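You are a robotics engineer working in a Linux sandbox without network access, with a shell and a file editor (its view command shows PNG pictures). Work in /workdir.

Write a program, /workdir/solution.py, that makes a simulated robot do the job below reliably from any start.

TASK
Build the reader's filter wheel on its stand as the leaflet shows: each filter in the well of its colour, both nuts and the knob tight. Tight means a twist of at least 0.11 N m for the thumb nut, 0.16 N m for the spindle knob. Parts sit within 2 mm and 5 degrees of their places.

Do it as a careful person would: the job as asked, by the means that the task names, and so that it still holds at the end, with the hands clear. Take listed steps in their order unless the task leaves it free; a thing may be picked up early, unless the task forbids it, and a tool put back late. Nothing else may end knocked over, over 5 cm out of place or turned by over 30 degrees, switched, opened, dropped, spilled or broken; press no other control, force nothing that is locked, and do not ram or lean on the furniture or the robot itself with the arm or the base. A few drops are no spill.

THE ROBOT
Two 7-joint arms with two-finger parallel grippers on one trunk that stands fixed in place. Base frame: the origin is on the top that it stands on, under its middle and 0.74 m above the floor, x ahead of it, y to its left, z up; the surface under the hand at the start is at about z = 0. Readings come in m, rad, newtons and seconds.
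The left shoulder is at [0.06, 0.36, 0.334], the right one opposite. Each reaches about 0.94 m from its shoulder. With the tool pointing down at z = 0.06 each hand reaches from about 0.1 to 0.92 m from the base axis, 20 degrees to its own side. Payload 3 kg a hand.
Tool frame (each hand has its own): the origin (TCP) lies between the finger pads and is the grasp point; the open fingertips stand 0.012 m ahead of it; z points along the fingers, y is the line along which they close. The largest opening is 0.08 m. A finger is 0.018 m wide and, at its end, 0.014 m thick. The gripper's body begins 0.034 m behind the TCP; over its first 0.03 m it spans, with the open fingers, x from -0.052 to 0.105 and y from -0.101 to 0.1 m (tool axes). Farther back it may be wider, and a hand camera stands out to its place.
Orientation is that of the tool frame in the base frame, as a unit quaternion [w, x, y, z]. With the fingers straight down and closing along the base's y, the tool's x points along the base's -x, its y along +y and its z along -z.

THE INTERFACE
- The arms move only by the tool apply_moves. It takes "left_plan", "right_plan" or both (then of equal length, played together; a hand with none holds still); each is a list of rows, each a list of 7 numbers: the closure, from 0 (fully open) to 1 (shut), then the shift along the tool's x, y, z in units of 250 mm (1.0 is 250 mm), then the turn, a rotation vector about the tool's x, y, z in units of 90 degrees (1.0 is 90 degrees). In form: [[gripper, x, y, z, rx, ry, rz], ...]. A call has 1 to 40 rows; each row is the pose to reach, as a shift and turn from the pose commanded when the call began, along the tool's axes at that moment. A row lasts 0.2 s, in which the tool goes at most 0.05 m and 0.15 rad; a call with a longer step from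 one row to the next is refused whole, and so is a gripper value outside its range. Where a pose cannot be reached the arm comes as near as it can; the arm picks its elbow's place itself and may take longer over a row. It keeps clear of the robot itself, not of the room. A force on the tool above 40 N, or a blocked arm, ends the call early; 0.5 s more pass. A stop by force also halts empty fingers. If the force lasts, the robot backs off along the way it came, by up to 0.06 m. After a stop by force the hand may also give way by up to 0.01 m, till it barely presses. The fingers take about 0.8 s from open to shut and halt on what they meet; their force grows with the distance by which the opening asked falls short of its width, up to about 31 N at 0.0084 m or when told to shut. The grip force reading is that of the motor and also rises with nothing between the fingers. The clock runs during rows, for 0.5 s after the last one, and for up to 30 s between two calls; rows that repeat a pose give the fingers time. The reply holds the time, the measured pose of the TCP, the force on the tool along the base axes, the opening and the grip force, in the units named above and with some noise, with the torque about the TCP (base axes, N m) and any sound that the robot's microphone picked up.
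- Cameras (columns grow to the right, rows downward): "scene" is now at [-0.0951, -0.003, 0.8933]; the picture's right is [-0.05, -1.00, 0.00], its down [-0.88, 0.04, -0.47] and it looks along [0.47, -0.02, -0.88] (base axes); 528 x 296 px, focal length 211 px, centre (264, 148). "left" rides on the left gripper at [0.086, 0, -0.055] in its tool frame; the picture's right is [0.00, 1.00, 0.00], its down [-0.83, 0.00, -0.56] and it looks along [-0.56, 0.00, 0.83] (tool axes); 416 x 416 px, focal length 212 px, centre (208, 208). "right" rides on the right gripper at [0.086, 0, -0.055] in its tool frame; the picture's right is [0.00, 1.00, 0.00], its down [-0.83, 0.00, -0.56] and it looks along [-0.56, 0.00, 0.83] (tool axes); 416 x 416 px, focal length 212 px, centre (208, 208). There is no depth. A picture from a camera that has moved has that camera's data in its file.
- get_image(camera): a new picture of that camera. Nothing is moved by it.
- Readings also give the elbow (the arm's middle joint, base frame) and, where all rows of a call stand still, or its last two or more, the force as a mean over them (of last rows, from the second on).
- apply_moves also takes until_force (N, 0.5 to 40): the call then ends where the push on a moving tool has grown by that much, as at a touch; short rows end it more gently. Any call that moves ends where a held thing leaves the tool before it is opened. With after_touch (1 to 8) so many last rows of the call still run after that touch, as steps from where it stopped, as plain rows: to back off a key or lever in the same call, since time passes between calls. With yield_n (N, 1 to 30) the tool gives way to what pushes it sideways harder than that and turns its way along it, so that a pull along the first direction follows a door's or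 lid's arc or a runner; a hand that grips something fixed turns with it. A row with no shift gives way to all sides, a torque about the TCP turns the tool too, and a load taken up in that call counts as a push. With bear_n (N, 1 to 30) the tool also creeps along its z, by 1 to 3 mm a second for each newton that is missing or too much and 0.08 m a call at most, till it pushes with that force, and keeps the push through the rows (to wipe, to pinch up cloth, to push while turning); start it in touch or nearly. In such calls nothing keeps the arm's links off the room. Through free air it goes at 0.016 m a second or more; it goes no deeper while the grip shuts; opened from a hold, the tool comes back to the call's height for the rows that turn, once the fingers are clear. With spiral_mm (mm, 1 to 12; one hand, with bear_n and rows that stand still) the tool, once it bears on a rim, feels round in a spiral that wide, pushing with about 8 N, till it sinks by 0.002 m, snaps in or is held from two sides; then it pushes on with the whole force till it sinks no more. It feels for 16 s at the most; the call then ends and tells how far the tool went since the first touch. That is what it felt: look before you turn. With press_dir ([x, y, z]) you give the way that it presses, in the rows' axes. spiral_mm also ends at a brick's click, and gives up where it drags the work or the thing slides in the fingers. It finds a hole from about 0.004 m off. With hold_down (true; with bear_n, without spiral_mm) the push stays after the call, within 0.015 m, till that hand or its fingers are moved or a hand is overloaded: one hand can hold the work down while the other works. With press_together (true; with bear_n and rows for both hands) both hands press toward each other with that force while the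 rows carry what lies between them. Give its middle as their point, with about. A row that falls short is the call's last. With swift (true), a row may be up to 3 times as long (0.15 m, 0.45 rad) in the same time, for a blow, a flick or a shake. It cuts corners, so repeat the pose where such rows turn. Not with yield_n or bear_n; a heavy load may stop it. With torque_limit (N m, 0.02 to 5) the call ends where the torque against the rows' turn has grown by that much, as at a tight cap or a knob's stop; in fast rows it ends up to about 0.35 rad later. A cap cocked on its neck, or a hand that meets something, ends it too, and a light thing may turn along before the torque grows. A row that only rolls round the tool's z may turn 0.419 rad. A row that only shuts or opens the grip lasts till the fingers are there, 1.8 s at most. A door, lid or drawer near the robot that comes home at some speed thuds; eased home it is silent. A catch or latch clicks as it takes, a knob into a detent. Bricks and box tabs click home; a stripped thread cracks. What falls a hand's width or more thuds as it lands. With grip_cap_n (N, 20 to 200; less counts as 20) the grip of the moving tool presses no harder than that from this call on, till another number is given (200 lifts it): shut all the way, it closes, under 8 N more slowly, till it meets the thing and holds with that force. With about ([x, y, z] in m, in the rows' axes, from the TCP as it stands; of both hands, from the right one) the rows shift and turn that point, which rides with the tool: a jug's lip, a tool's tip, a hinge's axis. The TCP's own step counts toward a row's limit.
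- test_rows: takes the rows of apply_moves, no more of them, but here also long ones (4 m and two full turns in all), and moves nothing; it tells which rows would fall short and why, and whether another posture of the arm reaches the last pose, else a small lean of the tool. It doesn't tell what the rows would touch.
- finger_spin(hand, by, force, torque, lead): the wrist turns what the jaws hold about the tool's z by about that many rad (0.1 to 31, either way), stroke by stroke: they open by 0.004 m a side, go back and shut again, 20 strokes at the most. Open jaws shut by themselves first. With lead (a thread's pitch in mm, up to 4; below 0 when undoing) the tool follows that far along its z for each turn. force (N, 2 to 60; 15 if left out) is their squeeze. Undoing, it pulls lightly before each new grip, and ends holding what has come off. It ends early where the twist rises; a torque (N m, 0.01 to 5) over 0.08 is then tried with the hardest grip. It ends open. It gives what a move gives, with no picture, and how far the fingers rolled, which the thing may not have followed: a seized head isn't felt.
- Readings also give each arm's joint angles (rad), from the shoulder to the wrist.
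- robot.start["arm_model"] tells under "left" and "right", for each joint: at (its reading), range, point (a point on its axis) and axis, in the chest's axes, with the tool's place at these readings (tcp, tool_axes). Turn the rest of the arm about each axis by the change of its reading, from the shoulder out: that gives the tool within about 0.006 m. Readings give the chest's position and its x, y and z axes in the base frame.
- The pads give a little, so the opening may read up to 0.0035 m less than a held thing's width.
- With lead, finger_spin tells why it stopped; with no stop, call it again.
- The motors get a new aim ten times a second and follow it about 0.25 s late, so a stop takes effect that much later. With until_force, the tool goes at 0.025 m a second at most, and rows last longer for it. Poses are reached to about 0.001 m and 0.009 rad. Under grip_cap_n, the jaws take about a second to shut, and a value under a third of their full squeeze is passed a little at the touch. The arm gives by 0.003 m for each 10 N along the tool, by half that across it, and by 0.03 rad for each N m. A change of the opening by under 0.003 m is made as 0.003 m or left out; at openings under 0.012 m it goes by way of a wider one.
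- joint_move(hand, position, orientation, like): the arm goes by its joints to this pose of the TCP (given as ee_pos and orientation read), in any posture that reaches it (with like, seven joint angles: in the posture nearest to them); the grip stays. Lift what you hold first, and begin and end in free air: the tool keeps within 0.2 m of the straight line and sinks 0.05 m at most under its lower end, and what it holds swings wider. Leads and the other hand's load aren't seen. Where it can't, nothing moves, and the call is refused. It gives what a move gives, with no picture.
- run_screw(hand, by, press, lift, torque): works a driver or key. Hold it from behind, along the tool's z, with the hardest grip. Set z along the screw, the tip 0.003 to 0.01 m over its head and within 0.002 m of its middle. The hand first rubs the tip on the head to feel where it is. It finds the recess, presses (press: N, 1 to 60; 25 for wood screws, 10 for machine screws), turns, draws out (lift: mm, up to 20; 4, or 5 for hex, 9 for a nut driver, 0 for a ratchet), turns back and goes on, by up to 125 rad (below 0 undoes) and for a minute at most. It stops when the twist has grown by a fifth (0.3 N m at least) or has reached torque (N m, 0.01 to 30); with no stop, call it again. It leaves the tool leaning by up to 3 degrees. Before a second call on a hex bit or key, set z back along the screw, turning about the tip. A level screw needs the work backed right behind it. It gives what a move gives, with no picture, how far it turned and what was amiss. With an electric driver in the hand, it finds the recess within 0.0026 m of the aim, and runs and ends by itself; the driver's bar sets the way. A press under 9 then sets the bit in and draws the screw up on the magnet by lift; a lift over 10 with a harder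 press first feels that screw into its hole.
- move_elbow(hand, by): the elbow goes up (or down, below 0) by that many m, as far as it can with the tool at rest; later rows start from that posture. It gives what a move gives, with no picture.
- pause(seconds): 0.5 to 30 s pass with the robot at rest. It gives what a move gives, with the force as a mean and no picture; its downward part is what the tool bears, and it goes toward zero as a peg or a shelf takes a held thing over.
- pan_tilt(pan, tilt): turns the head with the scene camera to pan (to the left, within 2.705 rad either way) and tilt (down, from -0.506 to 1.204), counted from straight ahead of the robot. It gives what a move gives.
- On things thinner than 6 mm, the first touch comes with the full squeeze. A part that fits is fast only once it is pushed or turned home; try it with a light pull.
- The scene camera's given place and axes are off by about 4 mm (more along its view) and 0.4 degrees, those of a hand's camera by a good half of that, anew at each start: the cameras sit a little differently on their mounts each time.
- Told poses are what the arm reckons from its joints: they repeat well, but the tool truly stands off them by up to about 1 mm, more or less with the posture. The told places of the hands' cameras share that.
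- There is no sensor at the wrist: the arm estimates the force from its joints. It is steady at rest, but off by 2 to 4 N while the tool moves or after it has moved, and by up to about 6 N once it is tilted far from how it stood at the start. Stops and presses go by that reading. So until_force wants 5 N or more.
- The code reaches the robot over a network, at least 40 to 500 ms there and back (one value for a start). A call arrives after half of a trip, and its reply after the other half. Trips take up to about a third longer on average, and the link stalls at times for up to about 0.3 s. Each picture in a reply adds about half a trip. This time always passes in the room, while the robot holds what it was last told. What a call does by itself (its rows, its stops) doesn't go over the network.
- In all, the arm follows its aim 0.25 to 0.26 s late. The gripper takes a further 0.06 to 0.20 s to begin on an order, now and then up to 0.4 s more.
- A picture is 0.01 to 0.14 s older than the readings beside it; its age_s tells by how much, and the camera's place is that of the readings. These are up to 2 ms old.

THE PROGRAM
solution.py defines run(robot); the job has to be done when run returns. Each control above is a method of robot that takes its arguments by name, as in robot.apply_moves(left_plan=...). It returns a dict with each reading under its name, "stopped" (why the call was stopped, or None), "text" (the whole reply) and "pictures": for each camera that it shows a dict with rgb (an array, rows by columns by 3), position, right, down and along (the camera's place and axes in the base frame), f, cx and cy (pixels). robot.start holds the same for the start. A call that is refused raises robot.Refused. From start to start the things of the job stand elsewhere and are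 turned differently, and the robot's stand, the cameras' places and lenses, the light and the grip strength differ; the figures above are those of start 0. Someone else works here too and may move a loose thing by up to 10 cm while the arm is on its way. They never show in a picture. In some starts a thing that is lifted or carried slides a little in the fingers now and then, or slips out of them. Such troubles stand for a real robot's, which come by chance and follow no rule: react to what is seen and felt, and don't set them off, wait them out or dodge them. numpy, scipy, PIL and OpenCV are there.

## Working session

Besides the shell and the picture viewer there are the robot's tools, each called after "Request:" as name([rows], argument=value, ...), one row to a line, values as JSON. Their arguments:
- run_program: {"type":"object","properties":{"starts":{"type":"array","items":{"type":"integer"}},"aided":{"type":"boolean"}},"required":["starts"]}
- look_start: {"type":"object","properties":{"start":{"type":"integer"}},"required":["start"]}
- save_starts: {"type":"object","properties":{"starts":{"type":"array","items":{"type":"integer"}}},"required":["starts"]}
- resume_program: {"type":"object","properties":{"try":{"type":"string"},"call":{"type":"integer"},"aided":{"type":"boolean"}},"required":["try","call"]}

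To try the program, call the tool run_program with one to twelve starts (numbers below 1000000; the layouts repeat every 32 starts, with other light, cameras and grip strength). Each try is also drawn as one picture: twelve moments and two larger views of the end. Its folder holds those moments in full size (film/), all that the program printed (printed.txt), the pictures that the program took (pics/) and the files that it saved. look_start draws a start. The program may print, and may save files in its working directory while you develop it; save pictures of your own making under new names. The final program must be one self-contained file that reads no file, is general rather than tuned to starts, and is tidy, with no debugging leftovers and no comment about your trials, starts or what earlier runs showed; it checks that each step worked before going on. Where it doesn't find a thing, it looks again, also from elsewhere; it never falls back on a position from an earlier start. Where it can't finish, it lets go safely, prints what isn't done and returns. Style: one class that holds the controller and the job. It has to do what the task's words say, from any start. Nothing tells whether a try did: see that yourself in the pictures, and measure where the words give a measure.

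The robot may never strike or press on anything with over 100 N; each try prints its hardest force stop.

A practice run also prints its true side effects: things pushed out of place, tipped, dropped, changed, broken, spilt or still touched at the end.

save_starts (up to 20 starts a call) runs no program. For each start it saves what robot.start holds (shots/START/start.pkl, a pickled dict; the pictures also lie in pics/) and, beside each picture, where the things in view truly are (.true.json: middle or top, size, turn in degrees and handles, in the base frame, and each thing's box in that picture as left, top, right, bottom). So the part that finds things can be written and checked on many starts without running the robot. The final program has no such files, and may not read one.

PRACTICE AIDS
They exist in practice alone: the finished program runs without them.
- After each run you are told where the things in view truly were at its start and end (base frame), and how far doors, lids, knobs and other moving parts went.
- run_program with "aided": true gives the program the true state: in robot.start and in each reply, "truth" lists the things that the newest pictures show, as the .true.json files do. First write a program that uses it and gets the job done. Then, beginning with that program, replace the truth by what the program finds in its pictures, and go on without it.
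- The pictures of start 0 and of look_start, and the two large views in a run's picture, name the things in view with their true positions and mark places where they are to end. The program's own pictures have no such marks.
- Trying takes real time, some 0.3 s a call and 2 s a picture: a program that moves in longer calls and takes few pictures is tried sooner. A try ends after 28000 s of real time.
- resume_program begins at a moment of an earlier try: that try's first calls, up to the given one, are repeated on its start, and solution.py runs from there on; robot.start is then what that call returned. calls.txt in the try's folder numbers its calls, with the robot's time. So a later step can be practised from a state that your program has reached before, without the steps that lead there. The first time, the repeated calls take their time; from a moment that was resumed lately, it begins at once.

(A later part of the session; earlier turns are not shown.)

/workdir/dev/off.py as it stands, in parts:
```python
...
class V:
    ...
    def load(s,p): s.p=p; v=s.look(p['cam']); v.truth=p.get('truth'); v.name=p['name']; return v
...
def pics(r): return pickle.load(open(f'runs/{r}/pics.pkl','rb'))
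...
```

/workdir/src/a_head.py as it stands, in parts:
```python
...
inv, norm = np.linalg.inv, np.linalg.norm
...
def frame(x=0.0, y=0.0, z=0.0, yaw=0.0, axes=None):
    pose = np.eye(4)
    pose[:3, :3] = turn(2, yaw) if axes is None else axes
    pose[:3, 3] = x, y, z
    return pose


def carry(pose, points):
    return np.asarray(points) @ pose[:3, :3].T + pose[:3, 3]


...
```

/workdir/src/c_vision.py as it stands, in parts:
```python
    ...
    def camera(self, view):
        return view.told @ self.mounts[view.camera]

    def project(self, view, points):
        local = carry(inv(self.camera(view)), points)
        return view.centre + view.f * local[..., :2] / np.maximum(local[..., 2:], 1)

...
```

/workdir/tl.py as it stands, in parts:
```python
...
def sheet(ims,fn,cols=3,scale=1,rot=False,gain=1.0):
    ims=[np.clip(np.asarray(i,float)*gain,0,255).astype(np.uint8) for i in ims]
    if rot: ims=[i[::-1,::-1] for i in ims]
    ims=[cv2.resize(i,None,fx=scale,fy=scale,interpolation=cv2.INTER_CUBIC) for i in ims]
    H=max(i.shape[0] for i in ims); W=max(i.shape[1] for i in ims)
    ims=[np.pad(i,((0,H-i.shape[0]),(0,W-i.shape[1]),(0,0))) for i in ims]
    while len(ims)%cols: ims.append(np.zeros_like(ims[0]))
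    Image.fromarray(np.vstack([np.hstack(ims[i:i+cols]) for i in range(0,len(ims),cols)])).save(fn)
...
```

```bash
cd /workdir; ls; ls src dev runs; cat src/a_head.py; cat src/c_vision.py
```

```text
dev
pics
runs
shots
solution.py
src
start0
tl.py
v
dev:
base.py
ik.py
kin.py
m1.py
m2.py
m3.py
m4.py
meas.py
off.py
p10.py
p11.py
p6.py
p7.py
p8.py
p9.py
probe_common.py
rec.pkl
s.pkl
t1.py
t2.py
t3.py
t4.py
t5.py
w.pkl

runs:
002_start1
003_start0
004_start0
005_start0
006_start0
007_start0
008_start0
009_start0
010_start0
011_start0
012_start1
012_start11
012_start13
012_start14
012_start2
012_start3
012_start4
012_start5
012_start6
012_start7
012_start8
012_start9
013_start0

src:
a_head.py
c_vision.py
"""Build the plate reader's filter wheel on its stand, in the order of the leaflet.

Lengths are in mm and angles in rad; poses are 4 x 4 matrices in the base frame.
Things are found by matching the edges of their known shapes in the pictures.
"""
from collections import namedtuple
from types import SimpleNamespace

import cv2
import numpy as np
from scipy.optimize import linear_sum_assignment
from scipy.spatial.transform import Rotation

inv, norm = np.linalg.inv, np.linalg.norm


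def turn(axis, angle):
    """Rotation matrices about the x (0), y (1) or z (2) axis."""
    angle = np.asarray(angle, float)
    i, j = (axis + 1) % 3, (axis + 2) % 3
    out = np.zeros(angle.shape + (3, 3))
    out[..., axis, axis] = 1
    out[..., i, i] = out[..., j, j] = np.cos(angle)
    out[..., j, i], out[..., i, j] = np.sin(angle), -np.sin(angle)
    return out


def frame(x=0.0, y=0.0, z=0.0, yaw=0.0, axes=None):
    pose = np.eye(4)
    pose[:3, :3] = turn(2, yaw) if axes is None else axes
    pose[:3, 3] = x, y, z
    return pose


def carry(pose, points):
    return np.asarray(points) @ pose[:3, :3].T + pose[:3, 3]


def yaw_of(pose):
    return np.arctan2(-pose[0, 1], pose[1, 1])


def wrap(angle, period=2 * np.pi):
    return (angle + period / 2) % period - period / 2


def polar(radius, angle):
    return radius * np.cos(angle), radius * np.sin(angle)


def gap(a, b):
    """Distance between two poses as seen from above."""
    return norm(a[:2, 3] - b[:2, 3])


def square(half_x, half_y, z):
    corners = [(half_x, half_y, z), (-half_x, half_y, z), (-half_x, -half_y, z), (half_x, -half_y, z)]
    return [(*corners[k - 1], *corners[k]) for k in range(4)]


# A shape has upright cylinders (x, y, r, bottom, top), level circles (x, y, r, z) and lines (from, to).
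Shape = namedtuple("Shape", "solids rings lines", defaults=((), (), ()))

# The wheel's x axis runs through its index hole, and the stand's through its red pin.
WELLS = {colour: polar(52, np.radians(22.5 + 45 * k)) for k, colour in enumerate(
    ("red", "orange", "yellow", "green", "teal", "blue", "violet", "white"))}
STUDS = ((0, 63), (0, -63))
SHAPES = {
    "stand": Shape([(0, 0, 38, 8, 28), (0, 0, 5, 28, 74.5), (0, 0, 3, 74.5, 87), (31, 0, 2.4, 28, 39.5)],
                   [(x, y, 4, 9.5) for x in (-76, 76) for y in (-76, 76)], square(85, 85, 7.5)),
    "tray": Shape(lines=square(50, 95, 6)),
    "leaflet": Shape(lines=[(0, -210, 2, 0, 210, 2), (0, -210, 2, 90, -210, 178), (0, 210, 2, 90, 210, 178)]),
    "disc": Shape(rings=[(0, 0, 72, 4)]),
    "wheel": Shape([(0, 0, 72, 0, 8), (0, 0, 18, 8, 33)] + [(*at, 2.5, 8, 31) for at in STUDS],
                   [(*at, 16.7, 8) for at in WELLS.values()] + [(0, 0, 5.15, 34), (31, 0, 2.85, 8)]),
    "plate": Shape([(0, 0, 72, 0, 2.5), (0, 0, 24, 2.5, 15)],
                   [(*at, 9.5, 2) for at in WELLS.values()] + [(*at, 2.9, 2) for at in STUDS]),
    "filter": Shape([(0, 0, 12.5, 0, 14)], [(0, 0, 9.6, 14)]),
    "nut": Shape([(0, 0, 10, 3, 14)], [(0, 0, 2.9, 14)]),
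    "pulley": Shape([(0, 0, 21.3, 0, 14)], [(0, 0, 5.6, 14)]),
    "knob": Shape([(0, 0, 16, 4, 17)], [(0, 0, 13, 19)]),
}

    # ---------------------------------------------------------------- pictures

    def look(self, camera):
        """Take a picture and work out its edge directions and the part that the hand leaves free."""
        raw = self.call("get_image", camera=camera)["pictures"][camera]
        rgb = np.asarray(raw["rgb"], np.float32)
        axes = np.stack([raw["right"], raw["down"], raw["along"]], 1)
        view = SimpleNamespace(camera=camera, rgb=rgb, f=raw["f"], centre=np.array([raw["cx"], raw["cy"]]) - 0.5,
                               told=frame(*np.array(raw["position"]) * 1000, axes=axes),
                               tone=cv2.GaussianBlur(np.sqrt(rgb + 8), (0, 0), 0.7))
        view.free = np.zeros(rgb.shape[:2], np.float32)
        view.free[3:-3, 3:-3] = 1
        if camera in SIDES:
            view.tool = self.pose(camera)
            view.free[372:] = 0
            for side in (1, -1):
                for piece in FINGER_SEEN:
                    corners = [(x, side * (self.width(camera) / 2 + y), z) for x in (-11, 11) for y, z in piece]
                    hull = cv2.convexHull(self.project(view, carry(view.tool, corners)).round().astype(np.int32))
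                    cv2.fillConvexPoly(view.free, hull, 0)
        view.field = self.edge_field(view.tone) * view.free[..., None]
        return view

    @staticmethod
    def edge_field(tone):
        """Per pixel the doubled direction of the colour gradient, of length 1 on a clear edge."""
        du, dv = cv2.Scharr(tone, -1, 1, 0), cv2.Scharr(tone, -1, 0, 1)
        uu, vv, uv = (du * du).sum(2), (dv * dv).sum(2), (du * dv).sum(2)
        energy = uu + vv
        return np.dstack([uu - vv, 2 * uv]) / (energy + 6 * np.median(energy[energy > 0]) + 2)[..., None]

    def camera(self, view):
        return view.told @ self.mounts[view.camera]

    def project(self, view, points):
        local = carry(inv(self.camera(view)), points)
        return view.centre + view.f * local[..., :2] / np.maximum(local[..., 2:], 1)

    @staticmethod
    def sample(image, pixels):
        grid = np.clip(pixels, -9, 9999).astype(np.float32).reshape(len(pixels), -1, 2)
        return cv2.remap(image, grid, None, cv2.INTER_LINEAR).reshape(pixels.shape[:-1] + image.shape[2:])

    @staticmethod
    def outline(shape, eye):
        """The points of a shape's edges that are seen from the eye, and the edges' directions there."""
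        points, along = [], []
        lines = list(shape.lines)
        rings = list(shape.rings)
        for x, y, r, bottom, top in shape.solids:
            rings += [(x, y, r, bottom), (x, y, r, top)]
            distance = np.hypot(eye[0] - x, eye[1] - y)
            if distance > 1.5 * r and top - bottom > 9:
                for side in (1, -1):
                    dx, dy = polar(r, np.arctan2(eye[1] - y, eye[0] - x) + side * np.arccos(r / distance))
                    lines.append((x + dx, y + dy, bottom, x + dx, y + dy, top))
        for x, y, r, z in rings:
            angles = np.linspace(0, 2 * np.pi, int(8 * np.sqrt(r)), endpoint=False)
            spokes = np.stack([np.cos(angles), np.sin(angles), 0 * angles], 1)
            points.append((x, y, z) + r * spokes)
            along.append(spokes[:, [1, 0, 2]] * (-1, 1, 0))
        for line in np.array(lines, float):
            step = line[3:] - line[:3]
            count = int(2 * np.sqrt(norm(step)) - 4)
            points.append(line[:3] + np.linspace(0, 1, count + 2)[1:-1, None] * step)
            along.append(np.tile(step / norm(step), (count, 1)))
        points, along = np.vstack(points), np.vstack(along)
        sight = eye - points
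        seen = np.ones(len(points), bool)
        for x, y, r, bottom, top in shape.solids:
            first = np.maximum(bottom - points[:, 2], 0) / sight[:, 2]
            last = (top - points[:, 2]) / sight[:, 2]
            offset = (x, y) - points[:, :2]
            nearest = np.clip((offset * sight[:, :2]).sum(1) / (sight[:, :2] ** 2).sum(1), first, last)
            seen &= (last <= 0) | (norm(offset - nearest[:, None] * sight[:, :2], axis=1) > r - 0.05)
        return points[seen], along[seen]

    def edges_at(self, view, shape, pose):
        """A placed shape's seen edge points and, in the picture, their places and normals."""
        points, along = self.outline(shape, carry(inv(pose), self.camera(view)[:3, 3]))
        pixels = self.project(view, carry(pose, points))
        along = self.project(view, carry(pose, points + 0.1 * along)) - pixels
        return carry(pose, points), pixels, along[:, ::-1] * (1, -1) / (norm(along, axis=1)[:, None] + 1e-9)

    def match(self, view, shape, pose, shifts=((0, 0, 0),), blur=0.0):
        """How well the picture shows the shape (0 to 1) at each of these shifts from the pose."""
        points, _, normal = self.edges_at(view, shape, pose)
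        pixels = self.project(view, points + np.asarray(shifts, float)[:, None])
        field = cv2.GaussianBlur(view.field, (0, 0), blur) if blur else view.field
        wanted = np.stack([normal[:, 0] ** 2 - normal[:, 1] ** 2, 2 * normal[:, 0] * normal[:, 1]], 1)
        total = np.einsum("spk,pk->s", self.sample(field, pixels), wanted)
        return total / np.maximum(self.sample(view.free, pixels).sum(1), 0.6 * len(points))

    def search(self, views, shape, pose, reach, step, turns=(0,), blur=0.0):
        """The best match on a level grid round the pose, and its score."""
        steps = np.arange(-(reach // step), reach // step + 1) * step
        shifts = np.array([(x, y, 0) for x in steps for y in steps])
        scores = np.array([np.mean([self.match(view, shape, pose @ frame(yaw=angle), shifts, blur)
                                    for view in views], 0) for angle in turns])
        k, s = np.unravel_index(scores.argmax(), scores.shape)
        return frame(*shifts[s]) @ pose @ frame(yaw=turns[k]), scores.max()

    def nearest_edges(self, view, pixels, normal, reach):
        """Distance along each normal to the best edge within reach (px), and whether there is one."""
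        steps = np.arange(-reach - 1, reach + 1.01, 0.25)
        strips = pixels[:, None] + steps[:, None] * normal[:, None]
        tangent = normal[:, None, ::-1] * (1, -1)
        profile = sum(self.sample(view.tone, strips + k * tangent) for k in (-1, 0, 1)) / 3
        slope, steps = norm(profile[:, 4:] - profile[:, :-4], axis=2), steps[2:-2]
        before, peak, after = slope[:, :-2], slope[:, 1:-1], slope[:, 2:]
        worth = peak * (peak >= before) * (peak > after) * np.exp(-(steps[1:-1] / reach) ** 2)
        best = np.arange(len(pixels)), worth.argmax(1)
        bend = np.minimum(before - 2 * peak + after, -1e-6)[best]
        distance = steps[1:-1][best[1]] + 0.125 * (before - after)[best] / bend
        place = pixels + distance[:, None] * normal
        return distance, (worth[best] > 0) & (norm(self.sample(view.field, place), axis=1) > 0.4)

    def fit(self, views, shape, pose, leeway, reach=3.0, calibrate=False):
        """Refine a pose on the pictures' edges, and with calibrate the camera's mount as well.

        leeway tells how far the pose may be off along and about the base's axes.
        """
        prior = 1 / np.square(np.r_[leeway, MOUNT_LEEWAY if calibrate else np.zeros(6)] + 1e-6)
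        total = np.zeros(12)
        for span in np.geomspace(reach, 1.2, 8):
            lhs, rhs = np.diag(prior), -prior * total
            for view in views:
                points, pixels, normal = self.edges_at(view, shape, pose)
                distance, found = self.nearest_edges(view, pixels, normal, span)
                eye, axes = self.camera(view)[:3, 3], self.camera(view)[:3, :3]
                slant = ((pixels - view.centre) * normal).sum(1)
                pull = np.c_[view.f * normal, -slant] @ axes.T / ((points - eye) @ axes[:, 2])[:, None]
                rows = np.c_[pull, np.cross(points - pose[:3, 3], pull),
                             -pull @ axes, -np.cross(points - eye, pull) @ axes]
                weight = found / (1 + (3 * distance / span) ** 2)
                lhs += rows.T @ (weight[:, None] * rows)
                rhs += rows.T @ (weight * distance)
            step = np.linalg.solve(lhs, rhs)
            total += step
            pose = frame(*pose[:3, 3] + step[:3], axes=Rotation.from_rotvec(step[3:6]).as_matrix() @ pose[:3, :3])
            if calibrate:
                self.mounts[views[0].camera] @= frame(*step[6:9], axes=Rotation.from_rotvec(step[9:]).as_matrix())
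        return pose
```

```bash
cd /workdir; cat dev/off.py; echo ------; cat dev/t2.py; echo ------; cat dev/t3.py; echo -----; cat dev/ik.py; echo ----; cat tl.py
```

```text
import sys,pickle,glob,time; sys.path.insert(0,'/workdir')
src=open('src/a_head.py').read()+'''
SIDES={'left':1,'right':-1}
FINGER_SEEN = (((-1, 13), (15, 13), (-1, -9), (17, -9)), ((3, -8), (17, -4), (17, -30), (40, -30)))
MOUNT_LEEWAY=np.array([2.5,2.5,3.5,.005,.005,.005])
class V:
    def __init__(s): s.mounts={c:np.eye(4) for c in ('scene','left','right')}; s.w=80
    def call(s,n,camera): return {'pictures':{camera:s.p}}
    def pose(s,h): return frame(*s.p['pose'][0]*1000,axes=s.p['pose'][1])
    def width(s,h): return s.p.get('width',s.w)
    def load(s,p): s.p=p; v=s.look(p['cam']); v.truth=p.get('truth'); v.name=p['name']; return v
'''+open('src/c_vision.py').read()
exec(src)
from tl import sheet
np.set_printoptions(precision=2,suppress=True,linewidth=170)
def pics(r): return pickle.load(open(f'runs/{r}/pics.pkl','rb'))
def overlay(s,v,items,sc=3,crop=True,gain=1.5,mask=False):
    im=np.clip(v.rgb*gain,0,255)
    if mask: im[v.free==0]+=(40,0,0)
    im=cv2.resize(np.clip(im,0,255).astype(np.uint8),None,fx=sc,fy=sc,interpolation=cv2.INTER_CUBIC); U=[]
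    for shape,pose in items:
        uv=(s.edges_at(v,shape,pose)[1]+0.5)*sc-0.5; U.append(uv)
        for u in uv:
            if abs(u).max()<9999: cv2.circle(im,(int(round(u[0])),int(round(u[1]))),1,(0,255,0),-1)
    if crop:
        U=np.vstack(U); a=np.maximum(U.min(0)-25,0).astype(int); b=(U.max(0)+25).astype(int); im=im[a[1]:b[1],a[0]:b[0]]
    return im[::-1,::-1] if v.camera!='scene' else im
def alltruth(P):
    out={}
    for p in P:
        for t in p['truth'] or []: out[(t['name'],round(t['centre'][0],2),round(t['centre'][1],2))]=t
    return list(out.values())
STARTS=(1,2,3,4,5,6,7,8,9,11,13,14)
def calibrate(s,h,vs,S):
    each=[s.fit([v],SHAPES['stand'],s.search([v],SHAPES['stand'],S,24,2,(-.03,0,.03),blur=1.5)[0],[5,5,5,0,0,.05],reach=5) for v in vs]
    rows=np.vstack([np.c_[-v.told[:3,:3],np.eye(3)[:,:2]] for v in vs])
    x=np.linalg.lstsq(rows,np.concatenate([e[:3,3] for e in each]),rcond=None)[0]
    s.mounts[h]=frame(*x[:3])
    return s.fit(vs,SHAPES['stand'],frame(*x[3:],0,np.pi+np.median([wrap(yaw_of(e)-np.pi) for e in each])),[5,5,.3,.001,.001,.05],calibrate=True)
def prep(st,run='012'):
    P=pics(f'{run}_start{st}'); s=V(); W=[s.load(p) for p in P]; T=alltruth(P)
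    S,sc=s.search(W[:1],SHAPES['stand'],frame(300,0,0,np.pi),200,5,turns=(0,),blur=0.5)
    s.stand={h:calibrate(s,h,[v for v in W if v.camera==h and v.name=='stand'],S) for h in SIDES}
    return s,W,T
------
exec(open('dev/off.py').read())
ims=[]
for st in STARTS:
    s,W,T=prep(st); g=lambda n:[t for t in T if t['name']==n][0]; c=lambda n:np.array(g(n)['centre'])*1000
    S=s.stand['right']; t0=time.time()
    out=[st,[np.round(min(s.match(v,SHAPES['stand'],s.stand[h])[0] for v in W if v.camera==h and v.name=='stand'),2) for h in SIDES]]
    L,sc=s.search(W[:1],SHAPES['leaflet'],frame(S[0,3]+190,S[1,3],0,0),130,5,turns=np.arange(-.3,.31,.03),blur=0.5)
    yaw=np.radians(g('leaflet')['yaw']+90); L0=frame(*c('leaflet')[:2],0,yaw)@frame(-96.5)
    out+=['leaf',(inv(L0)@L)[:2,3],round(sc,2)]
    vs=[v for v in W[1:] if s.match(v,Shape(lines=[]+SHAPES['leaflet'].lines),L) is not None and s.sample(v.free,s.edges_at(v,SHAPES['leaflet'],L)[1][None]).sum()>20]
    L,sc=s.search(vs,SHAPES['leaflet'],L,16,2,turns=(-.02,-.01,0,.01,.02),blur=1.5)
    L=s.fit(vs,SHAPES['leaflet'],L,[5,5,0,0,.05,.03],reach=5); D=inv(L0)@L
    out+=[len(vs),D[:3,3],Rotation.from_matrix(D[:3,:3]).as_rotvec()*1000,round(sc,2)]
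    Y,sc=s.search(W[:1],SHAPES['tray'],frame(300,-150,0,0),250,5,turns=(-.1,0,.1),blur=0.5)
    out+=['tray',Y[:2,3]-c('filter holder')[:2],round(sc,2)]
    Y,sc=s.search(W[1:],SHAPES['tray'],Y,16,2,turns=(-.03,0,.03),blur=1)
    out+=[Y[:2,3]-c('filter holder')[:2],round(sc,2)]
    print(*out,round(time.time()-t0,1))
    if st in (7,11): ims+=[overlay(s,v,[(SHAPES['leaflet'],L),(SHAPES['tray'],Y)],sc=2,crop=False) for v in (W[1],W[2],W[10])]
sheet(ims[:6],'v/a.png',cols=3,scale=0.8)
------
exec(open('dev/off.py').read())
SM={'nut':10,'filter':12.5,'knob':16,'pulley':21.3}
def circles(s,view,radii,z,step,least):
    eye=s.camera(view)[:3,3]; span=2.2*eye[2]
    xs=np.arange(max(-80,eye[0]-span),min(780,eye[0]+span),step); ys=np.arange(max(-720,eye[1]-span),min(720,eye[1]+span),step)
    ground=np.stack([*np.meshgrid(xs,ys,indexing='ij'),np.full((len(xs),len(ys)),z)],-1)
    px=s.project(view,ground); free=s.sample(view.free,px)>0.99
    field=s.edge_field(s.sample(view.tone,px)*free[...,None])*cv2.erode(free.astype(np.float32),None)[...,None]
    best=0
    for r in radii:
        n=int(r/step)+3; v,u=np.mgrid[-n:n+1,-n:n+1]; d=np.hypot(u,v)+1e-9; ring=np.exp(-(d-r/step)**2); ring/=ring.sum()
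        best=np.maximum(best,cv2.filter2D(field[...,0],-1,ring*(u*u-v*v)/d**2)+cv2.filter2D(field[...,1],-1,ring*2*u*v/d**2))
    pk=(best>least)&(best==cv2.dilate(best,np.ones((int(20/step)|1,)*2)))
    return ground[pk][:,:2],best[pk]
rec=[]
for st in STARTS:
    s,W,T=prep(st); t0=time.time(); nc=0
    big=[t for t in T if t['name'] in('filter wheel','retaining plate')]
    small=[t for t in T if t['name'] in('optical filter','thumb nut','drive pulley','spindle knob')]
    for vi,v in enumerate(W[1:],1):
        C,sc=circles(s,v,SM.values(),14,1.25,0.3); nc+=len(C)
        for c,q in zip(C,sc):
            r={k:s.search([v],SHAPES[k],frame(*c),4,1) for k in SM}
            k=max(r,key=lambda k:r[k][1]); pose=r[k][0]
            d=[np.hypot(*(np.array(t['centre'][:2])*1000-pose[:2,3])) for t in small]; j=int(np.argmin(d))
            eye=s.camera(v)[:3,3]
            a=np.linspace(0,6.28,32,endpoint=False)
            def col(rad,z): 
                px=s.project(v,np.c_[pose[0,3]+rad*np.cos(a),pose[1,3]+rad*np.sin(a),0*a+z])[None]; f=s.sample(v.free,px)[0]>0.99
                return np.median(s.sample(v.rgb,px)[0][f],0) if f.any() else np.zeros(3)
            rec.append(dict(st=st,vi=vi,name=v.name,q=q,k=k,sc={k:r[k][1] for k in r},xy=pose[:2,3],true=small[j]['name'].split()[1] if d[j]<8 else None,txy=np.array(small[j]['centre'][:2])*1000,err=d[j],dist=np.linalg.norm(eye-pose[:3,3]),ang=np.degrees(np.arctan2(np.hypot(*(eye-pose[:3,3])[:2]),eye[2])),
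              rim=col(SM[k]-(1.5 if k=='filter' else 4),14 if k!='knob' else 19),mid=col(6,14),hole=col(1,14),bg=col(SM[k]+16,7),
              nearbig=min(np.hypot(*(np.array(t['centre'][:2])*1000-pose[:2,3])) for t in big)))
    print(st,len(small),nc,time.time()-t0)
pickle.dump(rec,open('dev/rec.pkl','wb'))
-----
def wrap(a): return (a+np.pi)%(2*np.pi)-np.pi
def turn_between(a,b,ax): return np.arctan2(np.cross(a,b)@ax,a@b)
LIM=np.array([[-2.86234, 2.86234], [-1.72788, 1.72788], [-2.86234, 2.86234], [0.10472, 3.03687], [-2.86234, 2.86234], [-0.57596, 3.12414], [-3.64774, 2.07694]])
def ik(hand,p,yaw,swing,branch=1):
    S=np.array([0.06,0.36 if hand=='left' else -0.36,0.3342]); Z=np.array([0,0,1.])
    az=np.arctan2(p[1]-S[1],p[0]-S[0]); psi=az+swing
    h=np.array([np.cos(psi),np.sin(psi),0]); W=np.asarray(p)+0.207*Z-0.088*h
    d=np.linalg.norm(W-S); u=(W-S)/d
    L1,L2=np.hypot(.0825,.316),np.hypot(.0825,.384); a1,a2=np.arctan2(.0825,.316),np.arctan2(.0825,.384)
    c=(d*d-L1*L1-L2*L2)/(2*L1*L2)
    if abs(c)>1: return None
    g=np.arccos(c); q4=g+a1+a2; A=a1+np.arctan2(L2*np.sin(g),L1+L2*np.cos(g)); beta=q4-A
    m=np.hypot(u@h,u[2])
    if np.cos(beta)>m: return None
    t=np.arctan2(-u[2],u@h)+branch*np.arccos(np.cos(beta)/m)
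    a5=np.cos(t)*h-np.sin(t)*Z; v=(a5-u*np.cos(beta))/np.sin(beta)
    a3=u*np.cos(A)-v*np.sin(A); n4=np.cross(u,v); n6=np.cross(Z,h)
    best=None
    for sg in (1,-1):
        q1=np.arctan2(sg*a3[1],sg*a3[0]); q3=turn_between(np.array([-np.sin(q1),np.cos(q1),0]),n4,a3)
        if best is None or abs(q3)<abs(best[2]): best=(q1,sg*np.arccos(a3[2]),q3)
    q=np.array([*best,q4,turn_between(n4,n6,a5),turn_between(a5,-Z,n6),psi-yaw])
    if hand=='left': q[[0,2,4,6]]*=-1
    q[6]=wrap(q[6]+0.785)-0.785
    E=S+0.316*a3+0.0825*np.cross(n4,a3)
    return q,E,W
def posture(hand,p,yaw,show=False):
    best=None
    for br in (1,-1):
      for sw in np.arange(-3.1,3.11,0.1):
        r=ik(hand,p,yaw,sw,br)
        if r is None: continue
        q,E,W=r; m=np.minimum(q-LIM[:,0],LIM[:,1]-q).min()
        if m<0.02: continue
        if show: print('    ',br,round(sw,1),q,E,W)
        c=abs(sw)+10*max(0,0.12-m)+30*max(0,E[1]-0.42)+30*max(0,0.25-np.hypot(E[0]+0.05,E[1]))+10*max(0,0.35-E[2])
        if best is None or c<best[0]: best=(c,sw,q,E)
    return best
----
import pickle,json,numpy as np,cv2
from PIL import Image
def load(s): return pickle.load(open(f'shots/{s}/start.pkl','rb'))
def truth(s): 
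    out={}
    for c in ['scene','left','right']:
        for t in json.load(open(f'shots/{s}/pics/000_{c}.true.json'))['things']:
            out[(t['name'],tuple(t['centre']))]=t
    return list(out.values())
def sheet(ims,fn,cols=3,scale=1,rot=False,gain=1.0):
    ims=[np.clip(np.asarray(i,float)*gain,0,255).astype(np.uint8) for i in ims]
    if rot: ims=[i[::-1,::-1] for i in ims]
    ims=[cv2.resize(i,None,fx=scale,fy=scale,interpolation=cv2.INTER_CUBIC) for i in ims]
    H=max(i.shape[0] for i in ims); W=max(i.shape[1] for i in ims)
    ims=[np.pad(i,((0,H-i.shape[0]),(0,W-i.shape[1]),(0,0))) for i in ims]
    while len(ims)%cols: ims.append(np.zeros_like(ims[0]))
    Image.fromarray(np.vstack([np.hstack(ims[i:i+cols]) for i in range(0,len(ims),cols)])).save(fn)
def ray(p,u,v,z=0):
    d=p['along']+p['right']*(u-p['cx'])/p['f']+p['down']*(v-p['cy'])/p['f']
    return p['position']+d*(z-p['position'][2])/d[2]
def proj(p,X):
    d=np.asarray(X)-p['position']; w=d@p['along']
    return np.stack([p['cx']+p['f']*(d@p['right'])/w,p['cy']+p['f']*(d@p['down'])/w],-1)
def rect(p,x0,x1,y0,y1,z=0,res=0.002,img=None):
    xs=np.arange(x1,x0,-res); ys=np.arange(y1,y0,-res)
    X=np.stack([*np.meshgrid(xs,ys,indexing='ij'),np.full((len(xs),len(ys)),z)],-1)
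    uv=(proj(p,X)-0.5).astype(np.float32)
    return cv2.remap(p['rgb'] if img is None else img,uv[...,0],uv[...,1],cv2.INTER_CUBIC)
```

```bash
cd /workdir; cat dev/p11.py; echo -----; cat dev/probe_common.py; echo ----; cat dev/base.py; cat runs/013_start0/printed.txt | head -40; cat shots/0/pics/000_scene.true.json | head -120
```

```text
def run(robot):
    b=B(robot)
    for h in ('left','right'):
        p,R=b.pose(h); b.go(h,[p[0],p[1],max(p[2],0.36)],R)
    jm(b,'right',[0.36,-0.2,0.2],0)
    # left camera looks level toward -y
    R=Rz(-1.57)@Ry(-0.97)@DOWN
    p=np.array([0.36,0.17,0.30])-R@CAM_P
    b.last=robot.joint_move(hand='left',position=[float(x) for x in p],orientation=quat(R))
    for w in (0.03,0.08):
      for yaw in (0,1.57,3.14) if w<0.05 else (1.57,):
        jm(b,'right',[0.36,-0.2,0.2],yaw); grip(b,'right',w); b.shot('left','hand'); b.pics[-1]['other']=b.pose('right'); b.pics[-1]['q']=b.last['right_joint angles']
    b.shot('left','hand')
-----
np.set_printoptions(precision=2,suppress=True,linewidth=170)
def quat(R):
    q=Rot.from_matrix(R).as_quat(); return [float(q[3]),*map(float,q[:3])]
def jm(b,h,p,yaw,q=None):
    p=np.array(p,float)
    if q is None: q=posture(h,p,yaw)[2]
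    try: b.last=b.r.joint_move(hand=h,position=[float(x) for x in p],orientation=quat(Rz(yaw)@DOWN),like=[float(x) for x in q])
    except b.r.Refused as e: print('REFUSED',h,p,yaw,q,e); raise
    return True
def err(b,h,p,R):
    P,Q=b.pose(h); return np.r_[(P-p)*1000,Rot.from_matrix(Q@R.T).as_rotvec()*1000]
def play(b,h,rows,**kw):
    b.last=b.r.apply_moves(**{h+'_plan':[[float(x) for x in r] for r in rows]},**kw); return b.last
def grip(b,h,w,**kw):
    b.g[h]=1-w/0.08; play(b,h,[[b.g[h],0,0,0,0,0,0]]*2,**kw); print('   grip',w,b.last[h+'_grip_width'],b.last[h+'_gripper_force'])
def settle(b,h,p,R,n=3,up=0.006):
    for k in range(n+1):
        e=err(b,h,p,R); print('   settle',k,e)
        if k==n or (np.hypot(*e[:2])<0.15 and abs(e[3:]).max()<2): break
        r=np.array(b.rows(h,p,R)[-1])
        play(b,h,[r-np.r_[0,0,0,up*f/0.25,0,0,0] for f in (1,1,0.66,0.33,0)])
def say(b,h,s):
    print(s,'t',b.last['t'],b.pose(h)[0]*1000,'F',b.last[h+'_force'],'T',b.last[h+'_wrist_torque'],'w',b.last[h+'_grip_width'],'|',b.last['stopped'])
def tr(b,h,names):
    rep=b.r.get_image(camera=h); pic=rep['pictures'][h]
    b.pics.append(dict(pic,name=str(names),cam=h,truth=rep.get('truth'),pose=b.pose(h))); pickle.dump(b.pics,open('pics.pkl','wb'))
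    for t in rep.get('truth') or []:
        if any(n in t['name'] for n in names) and np.hypot(t['centre'][0]-b.pose(h)[0][0],t['centre'][1]-b.pose(h)[0][1])<0.1: print('     truth',t['name'],t['centre'],t['yaw'],t['tilt'])
S=np.array([0.3295,-0.055,0]); Z=np.array([0,0,1.])
----
import numpy as np, cv2, pickle, time
from scipy.spatial.transform import Rotation as Rot
DOWN=np.array([[-1.,0,0],[0,1,0],[0,0,-1]])
CAM_P=np.array([0.086,0,-0.055]); CAM_A=np.array([-0.5622,0,0.827])
def Rz(a): return Rot.from_rotvec([0,0,a]).as_matrix()
def Ry(a): return Rot.from_rotvec([0,a,0]).as_matrix()
class B:
    def __init__(s,robot):
        s.r=robot; s.last=robot.start; s.g={'left':0.,'right':0.}; s.n=0; s.pics=[]
    def pose(s,h):
        q=s.last[h+'_orientation']
        return np.array(s.last[h+'_ee_pos']),Rot.from_quat([q[1],q[2],q[3],q[0]]).as_matrix()
    def rows(s,h,p,R,step=0.04,astep=0.12,g=None):
        p0,R0=s.pose(h); R=R0 if R is None else R
        d=R0.T@(np.array(p)-p0); w=Rot.from_matrix(R0.T@R).as_rotvec()
        n=int(max(1,np.ceil(np.linalg.norm(d)/step),np.ceil(np.linalg.norm(w)/astep)))
        if g is not None: s.g[h]=g
        return [[s.g[h],*(d*k/n/0.25),*(w*k/n/(np.pi/2))] for k in range(1,n+1)]
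    def go(s,h,p,R=None,step=0.04,astep=0.12,g=None,**kw):
        while True:
            rows=s.rows(h,p,R,step,astep,g)
            s.last=s.r.apply_moves(**{h+'_plan':[[float(x) for x in r] for r in rows[:40]]},**kw)
            if s.last['stopped']: print('STOP',s.last['stopped']); break
            if len(rows)<=40: break
        e=s.pose(h)[0]-p
        if np.linalg.norm(e)>0.002: print('off',h,np.round(p,4),np.round(e,4))
        return s.last
    def shot(s,c,name):
        rep=s.r.get_image(camera=c); pic=rep['pictures'][c]
        s.pics.append(dict(pic,name=name,cam=c,truth=rep.get('truth'),pose=s.pose(c) if c!='scene' else None))
        pickle.dump(s.pics,open('pics.pkl','wb'))
        return pic
    def look(s,h,target,dist,yaw=0,pitch=0,name=''):
        R=Rz(yaw)@Ry(pitch)@DOWN
        p=np.array(target)-R@CAM_A*dist-R@CAM_P
        s.go(h,p,R); return s.shot(h,name)
   grip 0.03 0.0295 0.1
   grip 0.03 0.0295 0.2
   grip 0.03 0.0295 0.1
   grip 0.08 0.0799 0.1
{"time_s": 0.0, "things": [{"name": "filter wheel", "centre": [0.262, 0.15, 0.017], "size": [0.144, 0.144, 0.034], "yaw": 157.0, "tilt": 0, "foot_top_z": [0.0, 0.034], "box": [210, 158, 243, 189]}, {"name": "optical filter", "centre": [0.191, -0.1, 0.007], "size": [0.025, 0.025, 0.014], "yaw": 121.0, "tilt": 0, "foot_top_z": [0.0, 0.014], "box": [281, 183, 287, 190]}, {"name": "optical filter", "centre": [0.423, -0.268, 0.007], "size": [0.025, 0.025, 0.014], "yaw": -132.0, "tilt": 0, "foot_top_z": [0.0, 0.014]}, {"name": "optical filter", "centre": [0.198, -0.247, 0.007], "size": [0.025, 0.025, 0.014], "yaw": 71.0, "tilt": 0, "foot_top_z": [0.0, 0.014], "box": [314, 180, 320, 187]}, {"name": "optical filter", "centre": [0.453, -0.189, 0.007], "size": [0.025, 0.025, 0.014], "yaw": 47.0, "tilt": 0,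 "foot_top_z": [0.0, 0.014]}, {"name": "optical filter", "centre": [0.244, -0.454, 0.007], "size": [0.025, 0.025, 0.014], "yaw": -144.0, "tilt": 0, "foot_top_z": [0.0, 0.014], "box": [358, 169, 365, 175]}, {"name": "optical filter", "centre": [0.429, -0.36, 0.007], "size": [0.025, 0.025, 0.014], "yaw": 171.0, "tilt": 0, "foot_top_z": [0.0, 0.014]}, {"name": "optical filter", "centre": [0.199, -0.339, 0.007], "size": [0.025, 0.025, 0.014], "yaw": 50.0, "tilt": 0, "foot_top_z": [0.0, 0.014], "box": [335, 179, 341, 186]}, {"name": "optical filter", "centre": [0.461, -0.093, 0.007], "size": [0.025, 0.025, 0.014], "yaw": -24.0, "tilt": 0, "foot_top_z": [0.0, 0.014]}, {"name": "retaining plate", "centre": [0.535, 0.355, 0.008], "size": [0.144, 0.144, 0.015], "yaw": 68.0, "tilt": 0, "foot_top_z": [0.0, 0.015], "box": [174, 113, 203, 137]}, {"name": "drive pulley", "centre": [0.548, -0.372, 0.007], "size": [0.043, 0.043, 0.014], "yaw": -92.0, "tilt": 0, "foot_top_z": [0.0, 0.014], "box": [326, 114, 335, 122]}, {"name": "thumb nut", "centre": [0.424, 0.087, 0.007], "size": [0.02, 0.02, 0.014], "yaw": -12.0, "tilt": 0, "foot_top_z": [0.0, 0.014]}, {"name": "thumb nut", "centre": [0.469, -0.003, 0.007], "size": [0.02, 0.02, 0.014], "yaw": -77.0, "tilt": 0, "foot_top_z": [0.0, 0.014]}, {"name": "spindle knob", "centre": [0.414, -0.476, 0.01], "size": [0.032, 0.032, 0.019], "yaw": -120.0, "tilt": 0, "foot_top_z": [0.0, 0.019], "box": [353, 136, 361, 142]}, {"name": "filter holder", "centre": [0.305, -0.28, 0.004], "size": [0.19, 0.1, 0.007], "yaw": -90.0, "tilt": 0, "foot_top_z": [0.0, 0.007], "box": [299, 151, 343, 172]}, {"name": "leaflet", "centre": [0.617, -0.042, 0.133], "size": [0.42, 0.193, 0.265], "yaw": -88.0, "tilt": 0, "foot_top_z": [0.0, 0.265], "box": [217, 59, 313, 127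]}]}
```

View /workdir/start0/pics/000_scene.png

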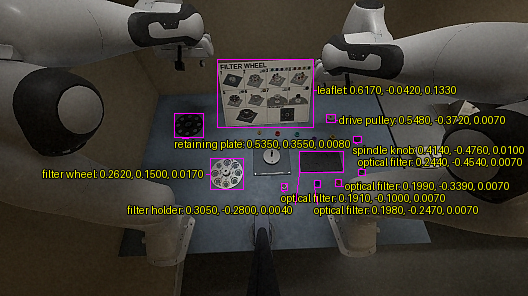

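```bash
cd /workdir; cat > dev/t6.py <<'E'
exec(open('dev/off.py').read())
P=pics('013_start0'); s=V(); ims=[]
for p in P[:4]:
    v=s.load(p); T=frame(*p['other'][0]*1000,axes=p['other'][1])
    im=cv2.resize(np.clip(v.rgb*1.4,0,255).astype(np.uint8),None,fx=3,fy=3,interpolation=cv2.INTER_CUBIC)
    eye=carry(inv(T),s.camera(v)[:3,3]); ax=1 if abs(eye[0])>abs(eye[1]) else 0
    for a in range(-120,121,20):
        for z in range(-300,21,20):
            q=[0,0,z]; q[ax]=a
            u=(s.project(v,carry(T,q))+.5)*3-.5
            cv2.circle(im,(int(u[0]),int(u[1])),2 if a%100 or z%100 else 4,(0,255,0) if a>=0 else (255,0,0),-1)
    c=(s.project(v,carry(T,[0,0,-120]))*3).astype(int)
    ims.append(im[max(0,c[1]-260):c[1]+260,max(0,c[0]-260):c[0]+260][::-1,::-1]); print(eye,ax,p['q'])
sheet(ims,'v/a.png',cols=2,scale=1.3)
E
python3 dev/t6.py
```

```text
[  -1.84  370.3  -100.1 ] 0 [0.475, -0.414, 0.017, 2.883, 0.01, 0.67, 0.48]
[-369.96    1.22 -101.02] 1 [0.506, -0.41, -0.019, 2.883, -0.012, 0.674, -1.068]
[   1.4  -369.5  -101.58] 0 [0.51, -0.414, -0.021, 2.883, -0.017, 0.672, -2.637]
[-369.86    0.17  -99.83] 1 [0.489, -0.414, 0.002, 2.882, 0.002, 0.677, -1.08]
```

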